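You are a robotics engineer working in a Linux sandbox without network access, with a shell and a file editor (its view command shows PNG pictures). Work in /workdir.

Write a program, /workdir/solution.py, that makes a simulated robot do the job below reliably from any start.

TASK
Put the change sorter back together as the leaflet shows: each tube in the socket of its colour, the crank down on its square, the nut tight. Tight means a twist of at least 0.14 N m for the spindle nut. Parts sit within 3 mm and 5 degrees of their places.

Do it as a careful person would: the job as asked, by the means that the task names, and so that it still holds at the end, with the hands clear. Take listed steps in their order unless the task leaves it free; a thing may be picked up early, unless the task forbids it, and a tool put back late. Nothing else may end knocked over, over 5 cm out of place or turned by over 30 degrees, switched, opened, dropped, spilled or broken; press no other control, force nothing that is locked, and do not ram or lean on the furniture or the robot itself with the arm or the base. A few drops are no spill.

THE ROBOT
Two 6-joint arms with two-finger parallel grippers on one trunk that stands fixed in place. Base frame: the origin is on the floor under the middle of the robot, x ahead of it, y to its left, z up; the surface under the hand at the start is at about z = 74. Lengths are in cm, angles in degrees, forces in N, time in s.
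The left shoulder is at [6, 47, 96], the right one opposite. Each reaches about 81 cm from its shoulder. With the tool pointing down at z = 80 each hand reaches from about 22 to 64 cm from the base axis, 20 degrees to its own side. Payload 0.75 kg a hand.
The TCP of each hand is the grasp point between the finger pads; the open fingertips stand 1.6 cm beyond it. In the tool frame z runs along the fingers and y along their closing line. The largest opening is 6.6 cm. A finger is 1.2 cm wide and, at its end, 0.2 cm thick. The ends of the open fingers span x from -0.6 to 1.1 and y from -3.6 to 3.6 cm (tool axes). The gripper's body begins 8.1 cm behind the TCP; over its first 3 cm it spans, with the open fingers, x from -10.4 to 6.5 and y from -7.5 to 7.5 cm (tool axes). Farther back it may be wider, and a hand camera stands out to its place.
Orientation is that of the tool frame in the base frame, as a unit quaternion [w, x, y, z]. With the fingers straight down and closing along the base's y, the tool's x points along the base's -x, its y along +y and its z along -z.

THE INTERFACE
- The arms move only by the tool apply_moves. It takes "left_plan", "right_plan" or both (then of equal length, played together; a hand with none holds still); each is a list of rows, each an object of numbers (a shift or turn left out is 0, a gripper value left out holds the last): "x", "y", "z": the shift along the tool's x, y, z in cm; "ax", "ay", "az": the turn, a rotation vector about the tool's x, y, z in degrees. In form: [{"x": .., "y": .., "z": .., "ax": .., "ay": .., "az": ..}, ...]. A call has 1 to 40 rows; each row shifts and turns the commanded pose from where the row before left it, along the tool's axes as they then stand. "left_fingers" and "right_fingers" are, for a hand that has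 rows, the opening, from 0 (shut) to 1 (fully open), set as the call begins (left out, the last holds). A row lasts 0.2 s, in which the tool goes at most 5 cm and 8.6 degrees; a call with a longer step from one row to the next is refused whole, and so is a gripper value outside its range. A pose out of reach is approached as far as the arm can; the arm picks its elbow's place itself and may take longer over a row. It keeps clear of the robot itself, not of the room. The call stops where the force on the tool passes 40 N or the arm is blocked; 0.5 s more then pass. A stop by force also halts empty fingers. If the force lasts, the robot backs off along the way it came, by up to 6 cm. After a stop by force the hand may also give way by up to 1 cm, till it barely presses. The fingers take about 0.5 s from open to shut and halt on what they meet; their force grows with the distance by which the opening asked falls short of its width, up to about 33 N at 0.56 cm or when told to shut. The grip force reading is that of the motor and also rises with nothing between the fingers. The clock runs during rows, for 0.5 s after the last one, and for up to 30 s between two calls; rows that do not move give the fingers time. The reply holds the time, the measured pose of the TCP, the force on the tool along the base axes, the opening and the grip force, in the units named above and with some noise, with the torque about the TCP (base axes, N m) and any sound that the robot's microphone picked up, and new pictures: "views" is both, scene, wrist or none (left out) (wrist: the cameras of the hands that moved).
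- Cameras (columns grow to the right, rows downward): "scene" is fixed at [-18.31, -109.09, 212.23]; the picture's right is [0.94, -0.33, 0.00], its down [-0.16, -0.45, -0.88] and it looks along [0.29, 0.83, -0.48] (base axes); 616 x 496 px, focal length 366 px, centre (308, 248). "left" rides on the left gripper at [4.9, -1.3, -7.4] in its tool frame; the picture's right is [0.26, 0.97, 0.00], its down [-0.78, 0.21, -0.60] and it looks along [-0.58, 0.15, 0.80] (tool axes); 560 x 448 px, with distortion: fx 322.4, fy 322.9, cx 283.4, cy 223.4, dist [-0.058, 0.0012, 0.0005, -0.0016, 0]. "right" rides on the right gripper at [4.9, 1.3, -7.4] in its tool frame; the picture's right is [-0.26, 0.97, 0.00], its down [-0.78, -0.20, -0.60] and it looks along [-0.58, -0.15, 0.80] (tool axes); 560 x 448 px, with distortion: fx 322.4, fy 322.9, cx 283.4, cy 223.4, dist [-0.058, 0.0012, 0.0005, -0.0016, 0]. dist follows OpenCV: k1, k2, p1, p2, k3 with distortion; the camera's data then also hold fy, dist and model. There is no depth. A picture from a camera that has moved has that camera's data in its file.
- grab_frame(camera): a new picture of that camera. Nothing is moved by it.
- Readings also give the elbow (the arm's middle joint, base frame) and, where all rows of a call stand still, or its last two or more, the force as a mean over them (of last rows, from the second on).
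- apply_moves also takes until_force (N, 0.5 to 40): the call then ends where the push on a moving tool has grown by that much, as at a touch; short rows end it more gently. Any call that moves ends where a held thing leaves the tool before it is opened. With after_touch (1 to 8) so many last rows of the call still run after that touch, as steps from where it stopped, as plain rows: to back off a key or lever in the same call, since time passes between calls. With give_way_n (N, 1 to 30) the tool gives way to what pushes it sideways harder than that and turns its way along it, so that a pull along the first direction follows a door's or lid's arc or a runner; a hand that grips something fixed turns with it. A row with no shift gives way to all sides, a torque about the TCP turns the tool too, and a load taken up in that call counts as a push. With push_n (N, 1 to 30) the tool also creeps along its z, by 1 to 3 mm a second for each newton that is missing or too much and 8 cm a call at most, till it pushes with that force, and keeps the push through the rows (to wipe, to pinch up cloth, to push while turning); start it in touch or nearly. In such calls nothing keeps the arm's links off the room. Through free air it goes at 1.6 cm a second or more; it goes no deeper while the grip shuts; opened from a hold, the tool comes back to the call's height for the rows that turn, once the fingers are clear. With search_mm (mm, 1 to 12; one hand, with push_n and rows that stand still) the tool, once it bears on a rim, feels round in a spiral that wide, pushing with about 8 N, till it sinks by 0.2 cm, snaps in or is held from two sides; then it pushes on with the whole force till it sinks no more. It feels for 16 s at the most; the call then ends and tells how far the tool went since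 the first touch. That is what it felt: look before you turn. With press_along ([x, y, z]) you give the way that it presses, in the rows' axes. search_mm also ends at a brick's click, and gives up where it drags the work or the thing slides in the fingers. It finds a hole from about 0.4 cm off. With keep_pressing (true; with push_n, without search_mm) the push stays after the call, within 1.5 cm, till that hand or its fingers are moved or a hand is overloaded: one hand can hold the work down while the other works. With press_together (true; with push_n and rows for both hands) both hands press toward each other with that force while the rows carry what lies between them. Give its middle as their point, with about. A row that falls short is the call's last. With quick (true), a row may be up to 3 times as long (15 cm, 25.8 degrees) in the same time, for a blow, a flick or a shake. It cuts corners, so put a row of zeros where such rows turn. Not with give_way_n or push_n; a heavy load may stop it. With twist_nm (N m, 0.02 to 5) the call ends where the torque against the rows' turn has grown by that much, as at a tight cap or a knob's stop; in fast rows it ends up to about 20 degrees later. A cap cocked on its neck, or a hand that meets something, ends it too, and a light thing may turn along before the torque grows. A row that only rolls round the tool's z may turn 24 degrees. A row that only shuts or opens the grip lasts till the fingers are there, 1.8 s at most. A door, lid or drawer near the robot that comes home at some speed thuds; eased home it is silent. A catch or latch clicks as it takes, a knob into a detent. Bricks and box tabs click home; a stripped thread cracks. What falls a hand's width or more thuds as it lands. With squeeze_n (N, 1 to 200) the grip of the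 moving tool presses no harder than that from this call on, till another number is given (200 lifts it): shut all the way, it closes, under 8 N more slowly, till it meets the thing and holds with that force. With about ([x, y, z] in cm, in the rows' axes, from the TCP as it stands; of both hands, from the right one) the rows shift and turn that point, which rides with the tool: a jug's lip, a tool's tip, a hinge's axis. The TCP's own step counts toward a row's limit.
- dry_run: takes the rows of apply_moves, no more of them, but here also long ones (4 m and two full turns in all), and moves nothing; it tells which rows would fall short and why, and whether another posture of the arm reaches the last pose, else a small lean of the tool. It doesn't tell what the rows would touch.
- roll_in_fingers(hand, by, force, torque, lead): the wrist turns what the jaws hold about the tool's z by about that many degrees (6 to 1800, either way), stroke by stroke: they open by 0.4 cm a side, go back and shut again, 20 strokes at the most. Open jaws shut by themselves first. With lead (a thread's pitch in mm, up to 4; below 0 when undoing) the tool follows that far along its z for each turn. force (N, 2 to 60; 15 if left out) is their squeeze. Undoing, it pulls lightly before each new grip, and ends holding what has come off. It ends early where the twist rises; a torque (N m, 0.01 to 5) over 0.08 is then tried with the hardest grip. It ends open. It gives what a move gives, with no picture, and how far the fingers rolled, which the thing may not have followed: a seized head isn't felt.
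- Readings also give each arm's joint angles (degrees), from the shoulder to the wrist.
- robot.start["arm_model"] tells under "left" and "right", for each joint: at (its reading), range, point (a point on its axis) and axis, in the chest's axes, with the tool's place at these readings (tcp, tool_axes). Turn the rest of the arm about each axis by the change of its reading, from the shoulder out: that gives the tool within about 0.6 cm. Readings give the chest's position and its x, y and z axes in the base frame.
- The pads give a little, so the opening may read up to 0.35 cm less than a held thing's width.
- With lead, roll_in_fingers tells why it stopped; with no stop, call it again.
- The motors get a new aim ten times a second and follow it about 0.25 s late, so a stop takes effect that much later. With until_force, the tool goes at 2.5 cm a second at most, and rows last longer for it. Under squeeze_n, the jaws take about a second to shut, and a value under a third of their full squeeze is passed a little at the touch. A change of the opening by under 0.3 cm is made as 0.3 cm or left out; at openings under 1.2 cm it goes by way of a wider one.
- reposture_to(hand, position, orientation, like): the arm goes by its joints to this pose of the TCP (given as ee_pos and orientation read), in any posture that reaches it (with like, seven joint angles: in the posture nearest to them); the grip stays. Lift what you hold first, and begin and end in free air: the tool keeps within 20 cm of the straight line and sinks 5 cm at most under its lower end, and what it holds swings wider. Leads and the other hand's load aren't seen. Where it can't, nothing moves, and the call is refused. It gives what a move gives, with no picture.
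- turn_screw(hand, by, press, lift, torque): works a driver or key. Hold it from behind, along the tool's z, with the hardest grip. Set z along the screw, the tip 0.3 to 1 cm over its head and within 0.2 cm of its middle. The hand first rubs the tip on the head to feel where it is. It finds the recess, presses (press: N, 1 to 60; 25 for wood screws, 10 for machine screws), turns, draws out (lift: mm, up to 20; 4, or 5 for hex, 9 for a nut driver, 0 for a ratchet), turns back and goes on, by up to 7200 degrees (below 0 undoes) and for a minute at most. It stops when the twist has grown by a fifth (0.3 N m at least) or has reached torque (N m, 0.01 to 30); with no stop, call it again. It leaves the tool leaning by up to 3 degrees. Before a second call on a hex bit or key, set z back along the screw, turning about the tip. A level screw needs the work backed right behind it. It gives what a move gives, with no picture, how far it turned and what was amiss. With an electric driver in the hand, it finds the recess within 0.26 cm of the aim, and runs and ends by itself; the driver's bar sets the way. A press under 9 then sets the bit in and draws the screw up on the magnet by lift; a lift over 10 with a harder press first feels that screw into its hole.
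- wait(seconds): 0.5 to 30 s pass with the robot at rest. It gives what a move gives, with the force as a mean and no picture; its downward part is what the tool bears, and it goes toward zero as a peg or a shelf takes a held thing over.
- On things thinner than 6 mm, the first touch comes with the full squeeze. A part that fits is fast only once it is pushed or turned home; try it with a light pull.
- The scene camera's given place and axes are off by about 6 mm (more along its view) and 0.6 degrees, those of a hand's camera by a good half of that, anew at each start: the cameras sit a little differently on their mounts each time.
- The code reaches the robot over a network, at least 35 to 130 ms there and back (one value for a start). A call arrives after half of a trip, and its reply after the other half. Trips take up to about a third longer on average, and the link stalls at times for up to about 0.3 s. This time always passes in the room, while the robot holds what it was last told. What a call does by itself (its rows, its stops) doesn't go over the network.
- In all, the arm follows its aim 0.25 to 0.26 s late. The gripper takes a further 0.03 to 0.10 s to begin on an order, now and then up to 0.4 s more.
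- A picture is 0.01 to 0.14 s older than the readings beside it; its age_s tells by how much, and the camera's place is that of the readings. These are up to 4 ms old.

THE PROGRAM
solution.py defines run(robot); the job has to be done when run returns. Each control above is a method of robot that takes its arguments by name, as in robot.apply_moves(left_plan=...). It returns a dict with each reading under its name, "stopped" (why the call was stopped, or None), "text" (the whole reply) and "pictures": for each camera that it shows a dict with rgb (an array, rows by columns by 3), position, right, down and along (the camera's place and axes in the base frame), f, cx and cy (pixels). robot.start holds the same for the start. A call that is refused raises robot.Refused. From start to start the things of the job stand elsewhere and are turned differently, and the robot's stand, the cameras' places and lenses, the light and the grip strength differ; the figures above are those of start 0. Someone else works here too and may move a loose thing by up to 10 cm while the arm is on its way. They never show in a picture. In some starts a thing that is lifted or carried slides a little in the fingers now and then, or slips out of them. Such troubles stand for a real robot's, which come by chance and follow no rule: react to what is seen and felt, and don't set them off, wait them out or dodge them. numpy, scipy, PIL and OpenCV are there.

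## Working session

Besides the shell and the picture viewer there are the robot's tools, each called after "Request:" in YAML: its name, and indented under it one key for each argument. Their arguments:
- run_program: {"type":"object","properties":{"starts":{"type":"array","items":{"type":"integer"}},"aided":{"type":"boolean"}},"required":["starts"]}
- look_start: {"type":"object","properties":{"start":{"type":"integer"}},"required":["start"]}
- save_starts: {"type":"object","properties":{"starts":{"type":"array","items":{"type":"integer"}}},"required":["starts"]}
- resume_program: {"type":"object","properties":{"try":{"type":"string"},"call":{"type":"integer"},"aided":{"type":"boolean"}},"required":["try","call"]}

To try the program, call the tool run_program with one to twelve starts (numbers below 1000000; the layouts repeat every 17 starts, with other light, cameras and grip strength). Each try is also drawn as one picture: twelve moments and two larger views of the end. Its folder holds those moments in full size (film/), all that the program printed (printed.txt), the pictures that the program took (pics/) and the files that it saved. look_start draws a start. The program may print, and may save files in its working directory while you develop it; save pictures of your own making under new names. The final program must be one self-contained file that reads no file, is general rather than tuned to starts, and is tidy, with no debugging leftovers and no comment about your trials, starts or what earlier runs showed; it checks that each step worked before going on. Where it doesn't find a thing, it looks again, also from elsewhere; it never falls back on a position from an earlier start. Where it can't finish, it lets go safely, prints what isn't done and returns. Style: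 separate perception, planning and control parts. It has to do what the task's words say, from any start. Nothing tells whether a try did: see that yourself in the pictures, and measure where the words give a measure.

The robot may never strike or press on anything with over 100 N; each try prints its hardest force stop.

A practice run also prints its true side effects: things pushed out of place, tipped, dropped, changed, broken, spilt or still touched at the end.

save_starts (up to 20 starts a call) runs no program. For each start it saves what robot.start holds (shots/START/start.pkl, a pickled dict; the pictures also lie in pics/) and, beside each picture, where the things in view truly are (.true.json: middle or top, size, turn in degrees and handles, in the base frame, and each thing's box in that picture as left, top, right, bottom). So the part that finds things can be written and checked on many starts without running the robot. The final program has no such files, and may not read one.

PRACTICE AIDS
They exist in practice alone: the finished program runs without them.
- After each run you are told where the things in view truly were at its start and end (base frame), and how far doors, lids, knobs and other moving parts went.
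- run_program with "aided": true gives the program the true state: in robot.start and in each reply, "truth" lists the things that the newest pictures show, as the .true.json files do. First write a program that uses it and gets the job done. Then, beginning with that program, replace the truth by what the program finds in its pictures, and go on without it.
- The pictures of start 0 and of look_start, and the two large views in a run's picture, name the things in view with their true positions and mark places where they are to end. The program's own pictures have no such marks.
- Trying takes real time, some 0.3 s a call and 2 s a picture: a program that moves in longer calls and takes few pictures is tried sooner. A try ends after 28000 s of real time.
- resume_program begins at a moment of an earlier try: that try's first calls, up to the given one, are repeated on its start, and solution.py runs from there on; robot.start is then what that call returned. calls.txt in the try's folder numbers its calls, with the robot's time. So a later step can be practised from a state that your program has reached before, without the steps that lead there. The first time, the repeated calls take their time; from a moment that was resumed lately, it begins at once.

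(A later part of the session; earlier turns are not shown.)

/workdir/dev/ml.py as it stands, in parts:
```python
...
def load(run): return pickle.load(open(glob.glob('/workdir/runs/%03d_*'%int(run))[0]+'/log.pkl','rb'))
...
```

```bash
cd /workdir && cat src/i_tightening.py src/j_assembly.py; cat dev/rec.py dev/e19.py dev/e20.py dev/mk.sh dev/final.py dev/lib.py dev/sm.sh
```

```text
# =============================================================================
# Control: running the nut down and tightening it
# =============================================================================

class Tightening(Station):
    """Turns the nut in strokes about the spindle. The pads slip on it, so that the squeeze limits the twist."""

    LIGHT_SQUEEZE, FIRM_SQUEEZES = 3, (15, 24, 24, HARDEST, HARDEST, HARDEST, HARDEST)
    WANTED_TWIST, LEAST_TWIST = 0.28, 0.2       # N m, over what the arm's friction gives
    OPENING, HEADROOM = 4.2, 0.1
    ROUNDS = 40

    def __init__(self, bench):
        super().__init__(bench, 'nut', SEATS['nut'], dict.fromkeys(HANDS, PARTS['nut'].grasps))
        if np.isinf(self.cost):
            raise Defeat('no hand can turn the nut')
        self.stages = np.linspace(0, self.span, int(self.span / 25) + 2)[1:]
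        self.advance = THREAD_PITCH * self.span / 360
        self.idle_twists = None

    def remaining(self):
        """How far the nut still has to go down."""
        return self.height() + self.seat.thread

    def tools(self, angles, lift=0.0):
        """Poses of the tool round the nut, at these angles of the stroke."""
        return self.tool_at(self.height() + self.HEADROOM + lift, turn('z', -np.asarray(angles)))

    def look(self, slide):
        """Looks at the nut, which may have gone down that far, and the crank, which turns freely."""
        self.world.loosen('nut', covariance((0, 0, slide), 0))
        self.world.loosen('disc', covariance(0, (0, 0, 3)))
        super().look(slide)
        if self.bench.vision.misses['nut'] >= 2:
            raise Trouble('the nut is not on the spindle')

    def approach(self):
        """Brings the open fingers round the nut."""
        bench = self.bench
        bench.make_way(self.hand, self.ahead())
        if not bench.travel(self.hand, self.linkage.solve(self.tools(0) @ shift(z=-APPROACH)), self.OPENING):
            raise Trouble('no way to the nut')
        self.watch()
        self.look(0.2)
        bench.glide(self.hand, self.tools(0) @ shift(z=-2.5))
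        self.look(0.1)
        bench.glide(self.hand, self.tools(0), 0.8, learn=False)

    def sweep(self, end, lift=0.0, **options):
        """Swings the hand about the spindle to this angle of the stroke; tells if nothing stopped it."""
        start = self.span / 2 - yaw_of(self.grip() @ inverse(self.tools(self.span / 2))
                                       @ self.world.pose(self.hand) @ inverse(self.grip()))
        step = np.interp(180 - lean_of(self.grip()), [0, 45], [7.5, 5])
        angles = np.linspace(start, end, int(abs(end - start) / step) + 2)[1:]
        path = self.bench.reach(self.hand, self.tools(angles, lift * (angles != end)))
        try:
            self.arm.follow(path, **options)
        except Trouble:
            return False
        return True

    def take_hold(self, squeeze):
        """Shuts the fingers at the start of the stroke, until they are found to be on the nut."""
        for _ in range(3):
            if gap(self.world.pose(self.hand), self.tools(0))[0] > 0.25:
                self.bench.glide(self.hand, self.tools(0), learn=False)
            self.arm.shut(squeeze)
            if -0.35 < self.arm.opening - self.grasp.width < 0.15:
                return
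            note('missed nut', self.arm.opening)
            self.arm.set_fingers(self.OPENING)
            self.bench.glide(self.hand, self.tools(0, 1.5), 0.5)
            self.look(0.2)
        raise Trouble('the fingers miss the nut')

    def swing_back(self):
        """Opens the fingers and takes them back to the start of the stroke."""
        self.arm.set_fingers(self.OPENING)
        if not self.sweep(0, 0.25):
            note('swing back stopped')
            self.look(0.2)
            self.sweep(0, 0.25)

    def light_strokes(self, count):
        """Runs the nut down, with a look after every second stroke and after any that went amiss."""
        for index in range(count):
            self.take_hold(self.LIGHT_SQUEEZE)
            held = self.sweep(self.span, learn=False, relax=False) and self.arm.opening > self.grasp.width - 0.35
            self.swing_back()
            if not held:
                note('stroke amiss')
            if not held or (count - index) % 2:
                self.look(0.1)

    def firm_stroke(self, squeeze):
        """One stroke, which ends once its twist is enough; returns that twist."""
        if self.idle_twists is None:
            self.idle_twists = []
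            for angle in self.stages:
                self.sweep(angle, learn=False, relax=False)
                self.idle_twists.append(self.arm.twist())
            self.swing_back()
        self.take_hold(squeeze)
        twist = 0
        for angle, idle in zip(self.stages, self.idle_twists):
            if twist >= self.WANTED_TWIST or not self.sweep(angle, learn=False, relax=False):
                break
            twist = max(twist, self.arm.twist() - idle)
            note('twists', squeeze, self.arm.twist() - idle, idle)
        self.swing_back()
        self.look(0.15)
        return twist

    def run(self):
        """Runs the nut down with a light squeeze, and squeezes harder each time it goes no further."""
        self.approach()
        twists, free = [], True
        for _ in range(self.ROUNDS):
            before = self.remaining()
            if free:
                strokes = int(np.clip(before / self.advance + 1.5, 1, 400 / self.span))
                self.light_strokes(strokes)
                free = self.remaining() > 0.02 and before - self.remaining() > 0.3 * strokes * self.advance
            else:
                twists.append(self.firm_stroke(self.FIRM_SQUEEZES[len(twists)]))
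                if self.remaining() > 0.1 and twists[-1] < self.LEAST_TWIST:
                    twists, free = [], True
            note('strokes', free, self.remaining(), np.array(twists))
            if sum(twist >= self.WANTED_TWIST for twist in twists) >= 2 or len(twists) == len(self.FIRM_SQUEEZES):
                break
        self.bench.back_off(self.hand)
        if self.remaining() > 0.2 or max(twists, default=0) < self.LEAST_TWIST:
            raise Trouble('the nut is not tight')


# =============================================================================
# Control: the steps of the job
# =============================================================================

class Assembly:
    """Takes each part to its seat, in the leaflet's order."""

    ATTEMPTS = 10
    SHIELD_TIPS = np.arange(-42, 43, 6)

    def __init__(self, bench):
        self.bench, self.world = bench, bench.world

    def prepare(self):
        for arm in self.bench.arms.values():
            arm.take_over()
        self.bench.look(*HANDS)
        self.bench.survey(least_views=6)

    def is_seated(self, name, seat):
        """Whether a part is, as last seen, down on a seat all round."""
        if not self.world.knows(name) or self.world.holders[name] != seat.host:
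            return False
        part, offset = PARTS[name], inverse(seat.pose) @ self.world.pose(name, seat.host)
        offset = shift(z=np.clip(-offset[2, 3], 0, seat.thread)) @ offset
        level = part.key[1][2]
        points = [(0, 0, level), *product(*zip(part.shape.low[:2], part.shape.high[:2]), [level])]
        moves = transform(offset, np.array(points)) - points
        return (np.abs(moves[:, 2]).max() < 0.4 and np.linalg.norm(moves[0]) < 0.5
                and abs(wrap(yaw_of(offset), seat.turns)) < 10)

    def plan(self, name):
        """The transfer that takes a part to its seat, or nearer to it."""
        bench, world, seat = self.bench, self.world, SEATS[name]
        task = (world.linkages.values(), PARTS[name], world.pose(name), world.pose(seat.host), seat,
                bench.obstacles(without=[name]))
        if name == 'shield':
            direct = plan_transfer(*task, self.SHIELD_TIPS)
            return direct if direct.cost < 25 else cheapest([direct, plan_passing(*task, self.SHIELD_TIPS)])
        if has_fallen(world.pose(name)):
            return plan_righting(*task[:3], task[-1], bench.random)
        direct = plan_transfer(*task)
        if direct.cost < 9:
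            return direct
        relay = plan_relay(*task, bench.random)
        return relay if relay.cost + 3 < direct.cost else direct

    def pick(self, name, transfer):
        """Takes hold of a part and lifts it clear."""
        bench, world, hand, grasp = self.bench, self.world, transfer.hand, transfer.grasp
        arm, linkage, holder = bench.arms[hand], world.linkages[hand], world.holders[name]
        tipped = lean_of(transfer.offset) > 1
        note('pick', name, hand, transfer.cost, 'lean %.0f tip %.0f' % (180 - lean_of(grasp.pose), lean_of(transfer.offset)), transfer.seat.host)

        def taken():
            return world.pose(name) @ transfer.offset

        def tool(back):
            return taken() @ grasp.pose @ shift(z=-back)

        postures = linkage.solve(np.array([tool(APPROACH), tool(0)]))
        if holder not in HANDS:
            bench.make_way(hand, postures)
        if not bench.travel(hand, postures[0], grasp.opening, holder not in HANDS):
            raise Trouble(f'no way to the {name}')
        if name not in bench.look(hand):
            bench.vision.misses[name] += 1
            raise Trouble(f'the {name} is not where it was')
        if np.isinf(station_costs(linkage, [grasp], taken()[None], LIFT, bench.obstacles(without=[name]), leeway=0.2)):
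            raise Trouble(f'the {name} has been moved')
        bench.glide(hand, tool(3.5))
        bench.look(hand)
        if bench.vision.misses[name]:
            raise Trouble(f'the {name} is not where it was')
        bench.settle(hand, tool(1.0), 0.15, tries=2)
        bench.glide(hand, tool(0), 0.4, learn=False)
        miss = pose_twist(inverse(world.pose(hand)) @ tool(0)) * [1, 0, 1, 0, 1, 0]
        if tipped:
            bench.glide(hand, shift(*(world.pose(name) - taken())[:2, 3]) @ tool(0), 0.5, learn=False)
        arm.shut()
        note('grip', name, arm.opening, grasp.width, miss)
        if not max(grasp.width - 0.6, 0.08) < arm.opening < grasp.width + 0.35:
            bench.vision.misses[name] += 1
            raise Trouble(f'the fingers missed the {name}')
        world.put(name, hand, twist_pose(miss) @ inverse(grasp.pose), 0)
        pivot = adjoint(shift(*grasp.pose[:3, 3]))
        world.loosen(name, world.play(name, 0.15, 0.04) + pivot @ covariance(0, (0, 0, PARTS[name].swivel)) @ pivot.T)
        if holder in HANDS:
            bench.arms[holder].set_fingers(grasp.opening)
            bench.back_off(holder)
        else:
            lift = world.pose(name) @ shift(z=LIFT) @ inverse(world.pose(name)) if tipped else shift(z=LIFT)
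            bench.glide(hand, lift @ world.pose(hand), 1.0)
        bench.look(hand)

    def pass_on(self, name, meeting, transfer):
        """Holds a part out at this pose, where the other hand takes it."""
        giver = self.world.holders[name]
        if not self.bench.travel(giver, self.world.linkages[giver].solve(meeting @ self.world.pose(giver, name))):
            raise Trouble(f'no way to pass the {name} on')
        self.bench.look(giver)
        self.pick(name, transfer)

    def deliver(self, name, seat):
        """Takes a held part to a seat; if its grasp is no good for that, back to the table."""
        delivery = Delivery(self.bench, name, seat)
        if np.isinf(delivery.cost):
            delivery = Delivery(self.bench, name, self.parking(name))
        delivery.approach()
        checkpoint('hover ' + name)
        try:
            delivery.insert()
        except Trouble as trouble:
            note('trouble in seat', trouble)
            if self.grips(delivery.hand, name):
                delivery.rise_to(rise_over(delivery.seat))
                raise
        delivery.release()
        self.confirm(delivery)

    def confirm(self, delivery):
        """Looks, if need be from several sides, whether a part has gone into its place."""
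        bench, name = self.bench, delivery.name
        seen = name in bench.look(*delivery.cameras)
        for hand in (delivery.hand, OTHER_HAND[delivery.hand], delivery.hand):
            note('released', name, seen, pose_twist(delivery.offset()), self.is_seated(name, delivery.seat))
            if seen and (delivery.seat.host == 'table' or self.is_seated(name, delivery.seat)):
                return
            delivery.expect(0.5)
            seen = bench.inspect(hand, name)
        if not seen:
            bench.lose(name)

    def parking(self, name):
        """A seat where a held part can be left."""
        if name == 'shield':
            return STAND_SEAT
        seat = plan_set_down(self.world.linkages[self.world.holders[name]], PARTS[name], grasp_on(self.world, name),
                             self.bench.obstacles(without=[name]), self.bench.random)
        if seat is None:
            raise Trouble(f'no room to set the {name} down')
        return seat

    def grips(self, hand, name):
        return self.bench.arms[hand].opening > max(min(grasp.width for grasp in PARTS[name].grasps) - 0.6, 0.08)

    def recover(self):
        """Brings the hands, and what is known of them, back to a safe state."""
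        bench, world = self.bench, self.world
        for hand, arm in bench.arms.items():
            arm.hold()
            for name in bench.held(hand):
                if not self.grips(hand, name):
                    bench.lose(name)
            room = bench.obstacles().arm_clearance(world.linkages[hand], arm.joints, bench.carried(hand))
            if room < 1.5 and not bench.held(hand):
                arm.set_fingers(min(arm.opening + 1.0, FULL_OPENING))
                bench.back_off(hand)

    def fit(self, name):
        bench, world, seat = self.bench, self.world, SEATS[name]
        for attempt in range(self.ATTEMPTS):
            try:
                bench.survey()
                if self.is_seated(name, SEATS[name]):
                    if SEATS[name].thread:
                        Tightening(bench).run()
                    bench.vision.fitted.add(name)
                    return
                if world.holders[name] not in HANDS:
                    transfer = self.plan(name)
                    if transfer.hand is None:
                        raise Defeat(f'no grasp for the {name}')
                    seat = transfer.seat
                    self.pick(name, transfer)
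                    if transfer.passing:
                        self.pass_on(name, *transfer.passing)
                self.deliver(name, seat)
            except Trouble as trouble:
                note('trouble', trouble)
                self.recover()
        raise Defeat(f'the {name} could not be fitted')

    def withdraw(self):
        """Sets down what the hands still hold, and takes them clear of the work."""
        self.bench.wary = False
        for _ in range(3):
            try:
                self.recover()
                for hand in HANDS:
                    for name in self.bench.held(hand):
                        self.deliver(name, self.parking(name))
                if all([self.bench.rest(hand) for hand in HANDS]):
                    return
            except Trouble as trouble:
                print(f'While clearing the hands: {trouble}.')

    def run(self):
        """Does the job as far as it can; returns the parts that are not fitted."""
        pending = list(SEATS)
        try:
            self.prepare()
            checkpoint('surveyed')
            for name in SEATS:
                self.fit(name)
                pending.remove(name)
                checkpoint('done ' + name)
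            for hand in HANDS:
                self.bench.inspect(hand, 'base')
        except (Trouble, Defeat) as reason:
            print(f'Stopped: {reason}.')
        self.withdraw()
        return [name for name, seat in SEATS.items()
                if name in pending or self.bench.vision.misses[name] > 2 or not self.is_seated(name, seat)]


def run(robot):
    undone = Assembly(Workbench(robot)).run()
    print('Not done: ' + ', '.join(undone) + '.' if undone else 'The change sorter is together and its nut is tight.')

# ---- dev only: recorder, checkpoints
import pickle as _pk, time as _tm, os as _os, glob as _gl, traceback as _tb, copy as _cp
np.set_printoptions(precision=2,suppress=True,linewidth=200)
class Rec:
    def __init__(s,robot):
        s._r=robot;s.Refused=robot.Refused;s.start=robot.start;s.n=0;s.f=open('rec.pkl','wb');s.t0=_tm.time();s._put('start',{},robot.start)
    def _put(s,name,kw,r):
        r=dict(r);s.clock=r.get('clock',0);s.last=r
        if r.get('pictures'): r['pictures']={k:{**v,'rgb':cv2.imencode('.png',v['rgb'],[cv2.IMWRITE_PNG_COMPRESSION,1])[1]} for k,v in r['pictures'].items()}
        _pk.dump((name,kw,r,_tm.time()-s.t0),s.f);s.f.flush()
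    def note(s,tag,x): _pk.dump(('note',tag,x,_tm.time()-s.t0),s.f);s.f.flush()
    def __getattr__(s,name):
        def call(**kw):
            s.n+=1;r=getattr(s._r,name)(**kw);s._put(name,kw,r);return r
        return call
_G={}
def _fmt(x):
    if isinstance(x,np.ndarray) and x.shape==(6,): return '[%.2f %.2f %.2f | %.1f %.1f %.1f]'%(*x[:3],*np.degrees(x[3:]))
    return '%.2f'%x if isinstance(x,float) else str(x)
def note(*a):
    r=_G['robot'];open('log.txt','a').write('%3d %4.0f '%(r.n,r.clock)+' '.join(map(_fmt,a))+'\n')
def _plain(o,skip=()):
    return {k:v for k,v in o.__dict__.items() if k not in skip}
def _state():
    j=_G['job'];b=j.bench;w=b.world
    return dict(world=_plain(w,['linkages']),errors={h:w.linkages[h].errors for h in HANDS},vision=_plain(b.vision,['world','lenses','log']),
      lenses={h:_plain(b.vision.lenses[h]) for h in HANDS},arms={h:_plain(b.arms[h],['robot','on_reply','nominal','reply']) for h in HANDS},
      bench=_plain(b,['robot','world','vision','arms','pictures']),job=_plain(j,['bench','world']))
def _restore(robot,S):
    class R0: pass
    r0=R0();r0.start=dict(robot.start);r0.start['pictures']={h:dict(f=1,cx=1,cy=1,rgb=np.zeros((2,2,3))) for h in HANDS}
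    b=Workbench(r0);j=Assembly(b);b.robot=robot;w=b.world;w.__dict__.update(S['world']);b.vision.__dict__.update(S['vision']);b.__dict__.update(S['bench']);j.__dict__.update(S['job'])
    for h in HANDS: w.linkages[h].errors=S['errors'][h];b.vision.lenses[h].__dict__.update(S['lenses'][h]);b.arms[h].__dict__.update(S['arms'][h]);b.arms[h].robot=robot
    return j
def checkpoint(tag):
    r=_G['robot'];_pk.dump(_state(),open('cp_%d.pkl'%r.n,'wb'));note('CHECKPOINT',tag)
_look0=Workbench.look
def _look(self,*hands):
    self.vision.log=[];r=_look0(self,*hands);rb=_G['robot'];w=self.world
    rb.note('look',dict(n=rb.n,state=_state(),log=[(h,n,tuple(s)) for h,n,s in self.vision.log]))
    open('looks.txt','a').write('%3d '%rb.n+' '.join('%s:%s %.2f/%.2f/%.2f%s'%(h[0],n[:4],s.shown,s.edges,s.colours,'' if is_good(s) else '!') for h,n,s in self.vision.log)+'\n')
    return r
Workbench.look=_look
def begin(robot,resume=None):
    robot=_G['robot']=Rec(robot)
    if resume:
        robot.n=resume[1];j=_restore(robot,_pk.load(open(_gl.glob('/workdir/runs/%s*'%resume[0])[0]+'/cp_%d.pkl'%resume[1],'rb')))
    else: j=Assembly(Workbench(robot))
    _G['job']=j;return j
_tight0=Tightening.approach
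def run(robot):
    j=begin(robot)
    try: note('UNDONE',j.run())
    except Exception: note(_tb.format_exc())
def run(robot):
    try:
        if robot.start['clock']>5:
            j=begin(robot,('031_start62',265))
            j.bench.vision.last_poses['crank']=shift(35.9,-14.3,77.6)@turn('z',16)
            j.bench.vision.fitted=set(list(SEATS)[:-2])
            j.bench.arms['left'].hold()
            try:
                for n in ('crank',): j.fit(n);checkpoint('done '+n)
            except (Trouble,Defeat) as e: note('TROUBLE',e)
            j.withdraw()
        else:
            j=begin(robot);note('UNDONE',j.run())
    except Exception: note(_tb.format_exc())
#!/bin/sh
cd /workdir; cat src/*.py dev/rec.py $1 > solution.py; python3 -c "import ast;ast.parse(open('solution.py').read())"
"""builds the final solution.py: src without the dev notes"""
import glob,re,ast,sys
s=''.join(open(f).read() for f in sorted(glob.glob('/workdir/src/*.py')))
s=re.sub(r'(?m)^\s*(note|checkpoint)\(.*\)\n','',s) if False else ''.join(l for l in s.splitlines(True) if not re.match(r'\s*(note\(|checkpoint\(|self\.log\b)',l))
s=re.sub(r"except Trouble as trouble:\n(?!\s*print)","except Trouble:\n",s)
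ast.parse(s);open(sys.argv[1] if sys.argv[1:] else '/workdir/solution.py','w').write(s)
"""dev: loads the src modules into one namespace"""
import os;os.environ['OMP_NUM_THREADS']=os.environ['OPENBLAS_NUM_THREADS']='1'
import glob,sys,time,pickle
sys.path.insert(0,'/workdir/dev')
for _f in sorted(glob.glob('/workdir/src/*.py')): exec(compile(open(_f).read(),_f,'exec'))
np.set_printoptions(precision=2,suppress=True,linewidth=200)
TRUE={'change sorter base':'base','front shield':'shield','coin rail':'rail','hopper bowl':'bowl','pocket disc':'disc','hand crank':'crank','spindle nut':'nut','shield stand':'stand'}
def true_poses(things):
    out={}
    for t in things:
        n=TRUE.get(t['name'],t['name']);T=shift(*t['centre'][:2],t['foot_top_z'][0])@turn('z',t['yaw'])
        out[n]=T@{'bowl':shift(y=0.45),'crank':shift(x=-0.88)}.get(n,shift())
    if 'shield' in out and 'stand' not in out: out['stand']=out['shield']@shift(z=-.4)
    return out
def layout(s):
    import json
    return true_poses([t for c in ('scene','left','right') for t in json.load(open(f'/workdir/shots/{s%17}/pics/000_{c}.true.json'))['things']])
def records(run):
    d=run if os.path.isdir(str(run)) else glob.glob('/workdir/runs/%s*'%run)[0]
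    out=[]
    with open(d+'/rec.pkl','rb') as f:
        while True:
            try: x=pickle.load(f)
            except (EOFError,pickle.UnpicklingError): break
            if x[0]!='note' and x[2].get('pictures'):
                for v in x[2]['pictures'].values(): v['rgb']=cv2.imdecode(v['rgb'],1)
            out.append(x)
    return out
def montage(ims,cols,path='/workdir/v/a.png',scale=1,labels=None):
    ims=[cv2.resize(i,None,fx=scale,fy=scale,interpolation=cv2.INTER_AREA if scale<1 else cv2.INTER_CUBIC) for i in ims]
    h=max(i.shape[0] for i in ims);w=max(i.shape[1] for i in ims);out=np.zeros((h*-(-len(ims)//cols),w*cols,3),np.uint8)
    for k,i in enumerate(ims):
        y,x=k//cols*h,k%cols*w;out[y:y+i.shape[0],x:x+i.shape[1]]=i[:,:,::-1]
        cv2.putText(out,str(k if labels is None else labels[k]),(x+2,y+14),0,0.5,(0,255,255),1)
    cv2.imwrite(path,out)
def views(run):
    """(hand, reply) of each wrist picture"""
    return [(h,x[2]) for x in records(run) if x[0]!='note' and x[2].get('pictures') for h in x[2]['pictures'] if h!='scene']
def overlay(pic,items,scale=2):
    im=np.clip(pic.image*135,0,255).astype(np.uint8);im=cv2.resize(im,None,fx=scale,fy=scale,interpolation=cv2.INTER_CUBIC)
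    for k,(sh,T) in enumerate(items):
        t=trace(sh,T,pic,[x for j,x in enumerate(items) if j!=k])
        for p,w in zip(t.pixels,t.weights): cv2.circle(im,tuple(np.round(((p+0.5)*scale-0.5)*16).astype(int)),10,(255,255,0) if w>.5 else (255,0,255),-1,cv2.LINE_AA,4)
    return im
def overlay_world(world,pic,scale=2): return overlay(pic,[(PARTS[n].shape,world.pose(n,pic.hand+' camera')) for n in world.parts()],scale)
def plot(series,w=560,h=300,title=''):
    """series: list of (x,y,colour)"""
    X=np.concatenate([s[0] for s in series]);Y=np.concatenate([s[1] for s in series]);im=np.full((h,w,3),255,np.uint8)
    x0,x1,y0,y1=X.min(),X.max()+1e-9,Y.min(),Y.max()+1e-9
    for x,y,c in series:
        P=np.c_[(np.array(x)-x0)/(x1-x0)*(w-20)+10,h-10-(np.array(y)-y0)/(y1-y0)*(h-30)].astype(np.int32)
        cv2.polylines(im,[P],False,c,1)
        for p in P: cv2.circle(im,tuple(map(int,p)),2,c,-1)
    cv2.putText(im,'%s x %.2f..%.2f y %.2f..%.2f'%(title,x0,x1,y0,y1),(30,14),0,.45,(0,0,0),1);return im
def load_job(run,n=None):
    """job as it was after the look at call n (or the last), and that look's pictures"""
    R=records(run);G={'Workbench':type('W',(),{'look':0}),'np':np}
    looks=[(i,x[2]) for i,x in enumerate(R) if x[0]=='note' and x[1]=='look' and (n is None or x[2]['n']<=n)];i,L=looks[-1]
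    src=open('/workdir/dev/rec.py').read();src=src[src.index('def _restore'):src.index('def checkpoint')];exec(src,globals())
    reply=[x for x in R[:i] if x[0]=='apply_moves'][-1][2]
    class Rb: start=reply
    j=_restore(Rb,L['state']);pics=[j.bench.vision.develop(h,reply['pictures'][h]) for h in HANDS if h in reply['pictures']];j.bench.pictures=pics
    return j,pics
def note(*a): print(*[np.r_[x[:3],np.degrees(x[3:])] if isinstance(x,np.ndarray) and x.shape==(6,) else x for x in a])
def checkpoint(*a): pass
#!/bin/sh
# usage: sm.sh runprefix : notable lines of each log
for d in /workdir/runs/$1*; do echo "== $d $(tail -1 $d/log.txt | cut -c1-100)"; grep -E "rouble|TROUBLE|lose|False|Error|table|twists|cut short" $d/log.txt | cut -c1-130; done
```

```bash
cd /workdir && grep -n -B3 "left the\|leaves\|held thing" runs/03[125]*/log.txt runs/025*/log.txt | grep -v CHECK | cut -c1-190 | head -90
```

```text
runs/031_start51/log.txt-119-379  899 strokes 1 1 0.01 0.22
runs/031_start51/log.txt-120-391  924 twists 24 [0.14 0.21 0.2  0.07 0.18 0.27 0.23 0.1 ] [0.06 0.07 0.04 0.06 0.04 0.03 0.05 0.08]
runs/031_start51/log.txt-121-392  925 strokes 1 2 0.01 0.27
runs/031_start51/log.txt:122:403  942 stroke cut short the left arm was stopped (stopped in row 5 (left hand): the held thing left the tool; the commanded pose is now the measured one)
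--
runs/031_start55/log.txt-113-302  651 strokes 3 0 0.57 0
runs/031_start55/log.txt-114-317  694 strokes 3 0 0.45 0
runs/031_start55/log.txt-115-330  733 strokes 3 0 0.29 0
runs/031_start55/log.txt:116:343  767 stroke cut short the right arm was stopped (stopped in row 6 (right hand): the held thing left the tool; the commanded pose is now the measured one)
runs/031_start55/log.txt-117-346  772 strokes 3 0 0.20 0
runs/031_start55/log.txt:118:353  791 stroke cut short the right arm was stopped (stopped in row 5 (right hand): the held thing left the tool; the commanded pose is now the measured one)
runs/031_start55/log.txt:119:359  801 stroke cut short the right arm was stopped (stopped in row 6 (right hand): the held thing left the tool; the commanded pose is now the measured one)
--
runs/031_start57/log.txt-117-302  668 strokes 3 0 0.69 0
runs/031_start57/log.txt-118-316  706 strokes 3 0 0.62 0
runs/031_start57/log.txt-119-329  744 strokes 3 0 0.57 0
runs/031_start57/log.txt:120:341  776 stroke cut short the right arm was stopped (stopped in row 14 (right hand): the held thing left the tool; the commanded pose is now the measured one)
runs/031_start57/log.txt-121-344  783 strokes 3 0 0.52 0
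runs/031_start57/log.txt:122:347  789 trouble the right arm was stopped (stopped in row 3 (right hand): the held thing left the tool; the commanded pose is now the measured one)
--
runs/031_start57/log.txt-128-408  922 twists 15 [-0.06 -0.01  0.03  0.08] [0.07 0.   0.03 0.02]
runs/031_start57/log.txt-129-409  922 strokes 1 1 0.39 0.08
runs/031_start57/log.txt-130-423  960 strokes 3 0 0.32 0
runs/031_start57/log.txt:131:427  968 stroke cut short the right arm was stopped (stopped in row 12 (right hand): the held thing left the tool; the commanded pose is now the measured one)
--
runs/031_start60/log.txt-114-366  905 strokes 3 0 0.15 0
runs/031_start60/log.txt-115-380  947 strokes 3 0 0.04 0
runs/031_start60/log.txt-116-385  961 strokes 1 0 0.04 0
runs/031_start60/log.txt:117:403  993 stroke cut short the left arm was stopped (stopped in row 3 (left hand): the held thing left the tool; the commanded pose is now the measured one)
--
runs/031_start60/log.txt-119-406 1000 strokes 1 1 0.04 0.16
runs/031_start60/log.txt-120-416 1020 twists 24 [0.15 0.18 0.14 | -8.6 6.9 0.6] [0.09 0.06 0.01 | 3.4 5.2 4.0]
runs/031_start60/log.txt-121-417 1021 strokes 1 2 0.04 0.18
runs/031_start60/log.txt:122:426 1034 stroke cut short the left arm was stopped (stopped in row 4 (left hand): the held thing left the tool; the commanded pose is now the measured one)
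--
runs/031_start62/log.txt-92-246  523 pick crank right 6.17 lean 40 tip 0 disc
runs/031_start62/log.txt-93-254  538 grip crank 3.12 3.20 [0.00 -0.00 0.20 | 0.0 0.1 -0.0]
runs/031_start62/log.txt-94-256  540 station crank disc right 2.53 0
runs/031_start62/log.txt:95:258  545 trouble the right arm was stopped (stopped in row 9 (right hand): the held thing left the tool; the commanded pose is now the measured one)
--
runs/032_start48/log.txt-99-259  528 pick nut right 20.67 lean 45 tip 0 base
runs/032_start48/log.txt-100-266  562 grip nut 2.65 2.80 [-0.01 0.00 0.14 | -0.0 -0.2 -0.0]
runs/032_start48/log.txt:101:268  564 trouble the right arm was stopped (stopped in row 5 (right hand): the held thing left the tool; the commanded pose is now the measured one)
--
runs/035_start56/log.txt-38-107  256 pick shield left 2.74 lean 25 tip 0 base
runs/035_start56/log.txt-39-115  275 grip shield 0.32 0.40 [-0.03 0.00 -0.01 | -0.0 0.1 0.0]
runs/035_start56/log.txt:40:117  278 trouble the left arm was stopped (stopped in row 6 (left hand): the held thing left the tool; the commanded pose is now the measured one)
--
runs/035_start61/log.txt-38-111  265 pick shield left 2.57 lean 25 tip 0 base
runs/035_start61/log.txt-39-119  286 grip shield 0.32 0.40 [-0.07 -0.00 -0.04 | 0.0 -0.0 -0.0]
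runs/035_start61/log.txt-40-121  288 station shield base left 1.58 0.00
runs/035_start61/log.txt:41:124  297 trouble the left arm was stopped (stopped in row 6 (left hand): the held thing left the tool; the commanded pose is now the measured one)
--
runs/035_start68/log.txt-2- 17   49 pick quarter tube left 2.33 lean 20 tip 0 base
runs/035_start68/log.txt-3- 24   63 grip quarter tube 2.81 2.91 [0.08 0.00 -0.08 | -0.0 0.2 0.0]
runs/035_start68/log.txt-4- 26   66 station quarter tube base left 0.59 0.00
runs/035_start68/log.txt:5: 31   82 trouble the left arm was stopped (stopped in row 9 (left hand): the held thing left the tool; the commanded pose is now the measured one)
--
runs/035_start70/log.txt-58-155  337 pick bowl right 0.97 lean 0 tip 0 base
runs/035_start70/log.txt-59-162  352 grip bowl 0.23 0.34 [-0.12 0.00 -0.18 | -0.0 -0.4 -0.0]
runs/035_start70/log.txt:60:164  355 trouble the right arm was stopped (stopped in row 7 (right hand): the held thing left the tool; the commanded pose is now the measured one)
--
runs/035_start70/log.txt-146-434 1064 station nut base right 8.13 155
runs/035_start70/log.txt-148-439 1080 home nut [-1.58 -0.06 -0.77 | 0.5 0.9 -1.1]
runs/035_start70/log.txt:149:442 1085 trouble in seat the right arm was stopped (stopped in row 9 (right hand): the held thing left the tool; the commanded pose is now the measured one)
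--
runs/035_start70/log.txt-158-479 1190 station nut base right 9.20 165
runs/035_start70/log.txt-160-484 1207 home nut [0.60 -0.05 -0.69 | 0.2 -0.4 0.2]
runs/035_start70/log.txt:161:487 1212 trouble in seat the right arm was stopped (stopped in row 8 (right hand): the held thing left the tool; the commanded pose is now the measured one)
--
runs/035_start74/log.txt-112-525 1160 strokes True 0.26 []
runs/035_start74/log.txt-113-565 1249 strokes True 0.17 []
runs/035_start74/log.txt-114-603 1335 strokes True 0.09 []
runs/035_start74/log.txt:115:626 1383 trouble the left arm was stopped (stopped in row 3 (left hand): the held thing left the tool; the commanded pose is now the measured one)
--
runs/035_start81/log.txt-44-127  314 pick shield left 1.96 lean 10 tip 0 base
runs/035_start81/log.txt-45-135  332 grip shield 0.29 0.40 [0.01 0.00 -0.05 | -0.0 -0.2 -0.0]
runs/035_start81/log.txt:46:137  334 trouble the left arm was stopped (stopped in row 6 (left hand): the held thing left the tool; the commanded pose is now the measured one)
--
runs/025_start42/log.txt-88-230  463 pick disc right 3.05 lean 35 tip 0 base
runs/025_start42/log.txt-89-236  476 grip disc 3.19 3.05 [0.05 0.00 0.03 | -0.0 -0.1 0.0]
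runs/025_start42/log.txt:90:238  478 trouble the right arm was stopped (stopped in row 6 (right hand): the held thing left the tool; the commanded pose is now the measured one)
--
runs/025_start44/log.txt-49-136  323 pick rail left 1.68 lean 20 tip 0 base
runs/025_start44/log.txt-50-144  341 grip rail 0.32 0.36 [0.01 0.00 0.03 | -0.0 0.1 -0.0]
runs/025_start44/log.txt:51:146  345 trouble the left arm was stopped (stopped in row 7 (left hand): the held thing left the tool; the commanded pose is now the measured one)
--
runs/025_start44/log.txt-58-170  402 trouble in seat the base is not where it was
runs/025_start44/log.txt-59-171  404 trouble the base is not where it was
runs/025_start44/log.txt-60-173  406 lose base
```

View /workdir/start0/pics/000_scene.png

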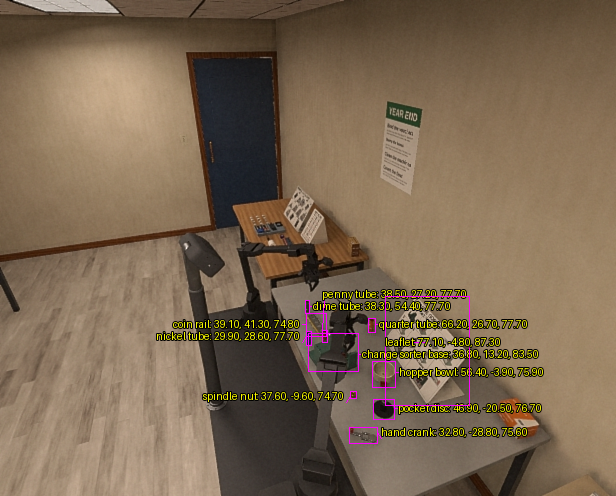

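```bash
cd /workdir && cp -r src src_old4 && cat dev/sub.py dev/v2.py dev/t_find.py dev/mkcp.py dev/calls.py && python3 - <<'E'
import json
print(json.load(open('shots/0/pics/000_left.true.json'))['things'][:3])
E
nproc; free -g | head -2; df -h /workdir | tail -1
```

```text
def sub(p,*pairs):
    p='/workdir/src/'+p if '/' not in p else p
    s=open(p).read()
    for a,b in pairs:
        assert s.count(a)==1,(p,a,s.count(a))
        s=s.replace(a,b)
    open(p,'w').write(s)
from lib import *
# usage: v2.py run n1 n2 ... : pictures of the looks at these calls, with the world overlaid
run=sys.argv[1];ims=[];lab=[]
for n in sys.argv[2:]:
    raw=n.endswith('r');n=int(n.rstrip('r'))
    j,p=load_job(run,n)
    for pic in p: ims.append(overlay(pic,[],1.4) if raw else overlay_world(j.world,pic,1.4));lab.append('%d %s'%(n,pic.hand))
montage(ims,2,labels=lab)
from lib import *
run=sys.argv[1];name=sys.argv[2]
for n in sys.argv[3:]:
    j,pics=load_job(run,int(n));v=j.bench.vision;w=j.world
    if name in w.poses: w.forget(name)
    v.last_poses[name]=shift(20,60,74)
    for p in pics:
        t=time.time();s=v.discover(p,name);f=v.find(p,name)
        print(n,p.hand,None if s is None else '%.2f/%.2f/%.2f'%s[3:],f,(w.pose(name)[:3,3],yaw_of(w.pose(name)).round(),lean_of(w.pose(name)).round()) if f else '','%.1fs'%(time.time()-t))
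        if f: w.forget(name)
"""dev: writes a checkpoint from the state after a look: mkcp.py run call [lost name]"""
from lib import *
run,n=sys.argv[1],int(sys.argv[2])
R=records(run);L=[x[2] for x in R if x[0]=='note' and x[1]=='look']
S=[l for l in L if l['n']>=n][0];print(S['n'])
pickle.dump(S['state'],open(glob.glob('/workdir/runs/%s*'%run)[0]+'/cp_%d.pkl'%S['n'],'wb'))
if sys.argv[3:]:
    j,_=load_job(run,n-1);print(j.world.pose(sys.argv[3]).round(3).tolist())
from lib import *
# usage: calls.py run lo hi
n=0;lo,hi=map(int,sys.argv[2:4])
for x in records(sys.argv[1]):
    if x[0] in('note','start'): continue
    n+=1
    if lo<=n<=hi:
        r=x[2];hs=[h for h in HANDS if h+'_plan' in x[1] or x[1].get('hand')==h]
        print(n,x[0][:6],'%.0f'%r['clock'],{k:v for k,v in x[1].items() if k.endswith('fingers') or k=='squeeze_n' or k=='views'},*['%s n%d %s F%s w%.2f q%s'%(h[0],len(x[1].get(h+'_plan',[])),r[h+'_ee_pos'],r[h+'_force'],r[h+'_gripper_width'],read_joints(h,r).round()) for h in hs[:1 if 'views' in x[1] else 2]],(r['stopped'] or '')[:60],[l for l in r['text'].split('\n') if 'sound' in l])
[{'name': 'change sorter base', 'centre': [36.8, 13.2, 83.5], 'size': [19.0, 18.0, 19.0], 'yaw': 97.0, 'tilt': 0, 'foot_top_z': [74.0, 93.0], 'box': [33, -14, 220, 167]}, {'name': 'dime tube', 'centre': [38.3, 54.4, 77.7], 'size': [2.3, 2.3, 7.5], 'yaw': -87.0, 'tilt': 0, 'foot_top_z': [74.0, 81.5], 'box': [420, 139, 458, 176]}, {'name': 'penny tube', 'centre': [38.5, 27.2, 77.7], 'size': [2.4, 2.4, 7.5], 'yaw': -52.0, 'tilt': 0, 'foot_top_z': [74.0, 81.5], 'box': [234, 91, 258, 128]}]
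2
               total        used        free      shared  buff/cache   available
Mem:               3           0           3           0           0           3
/dev/vda        252G  7.4G   74G  10% /
```

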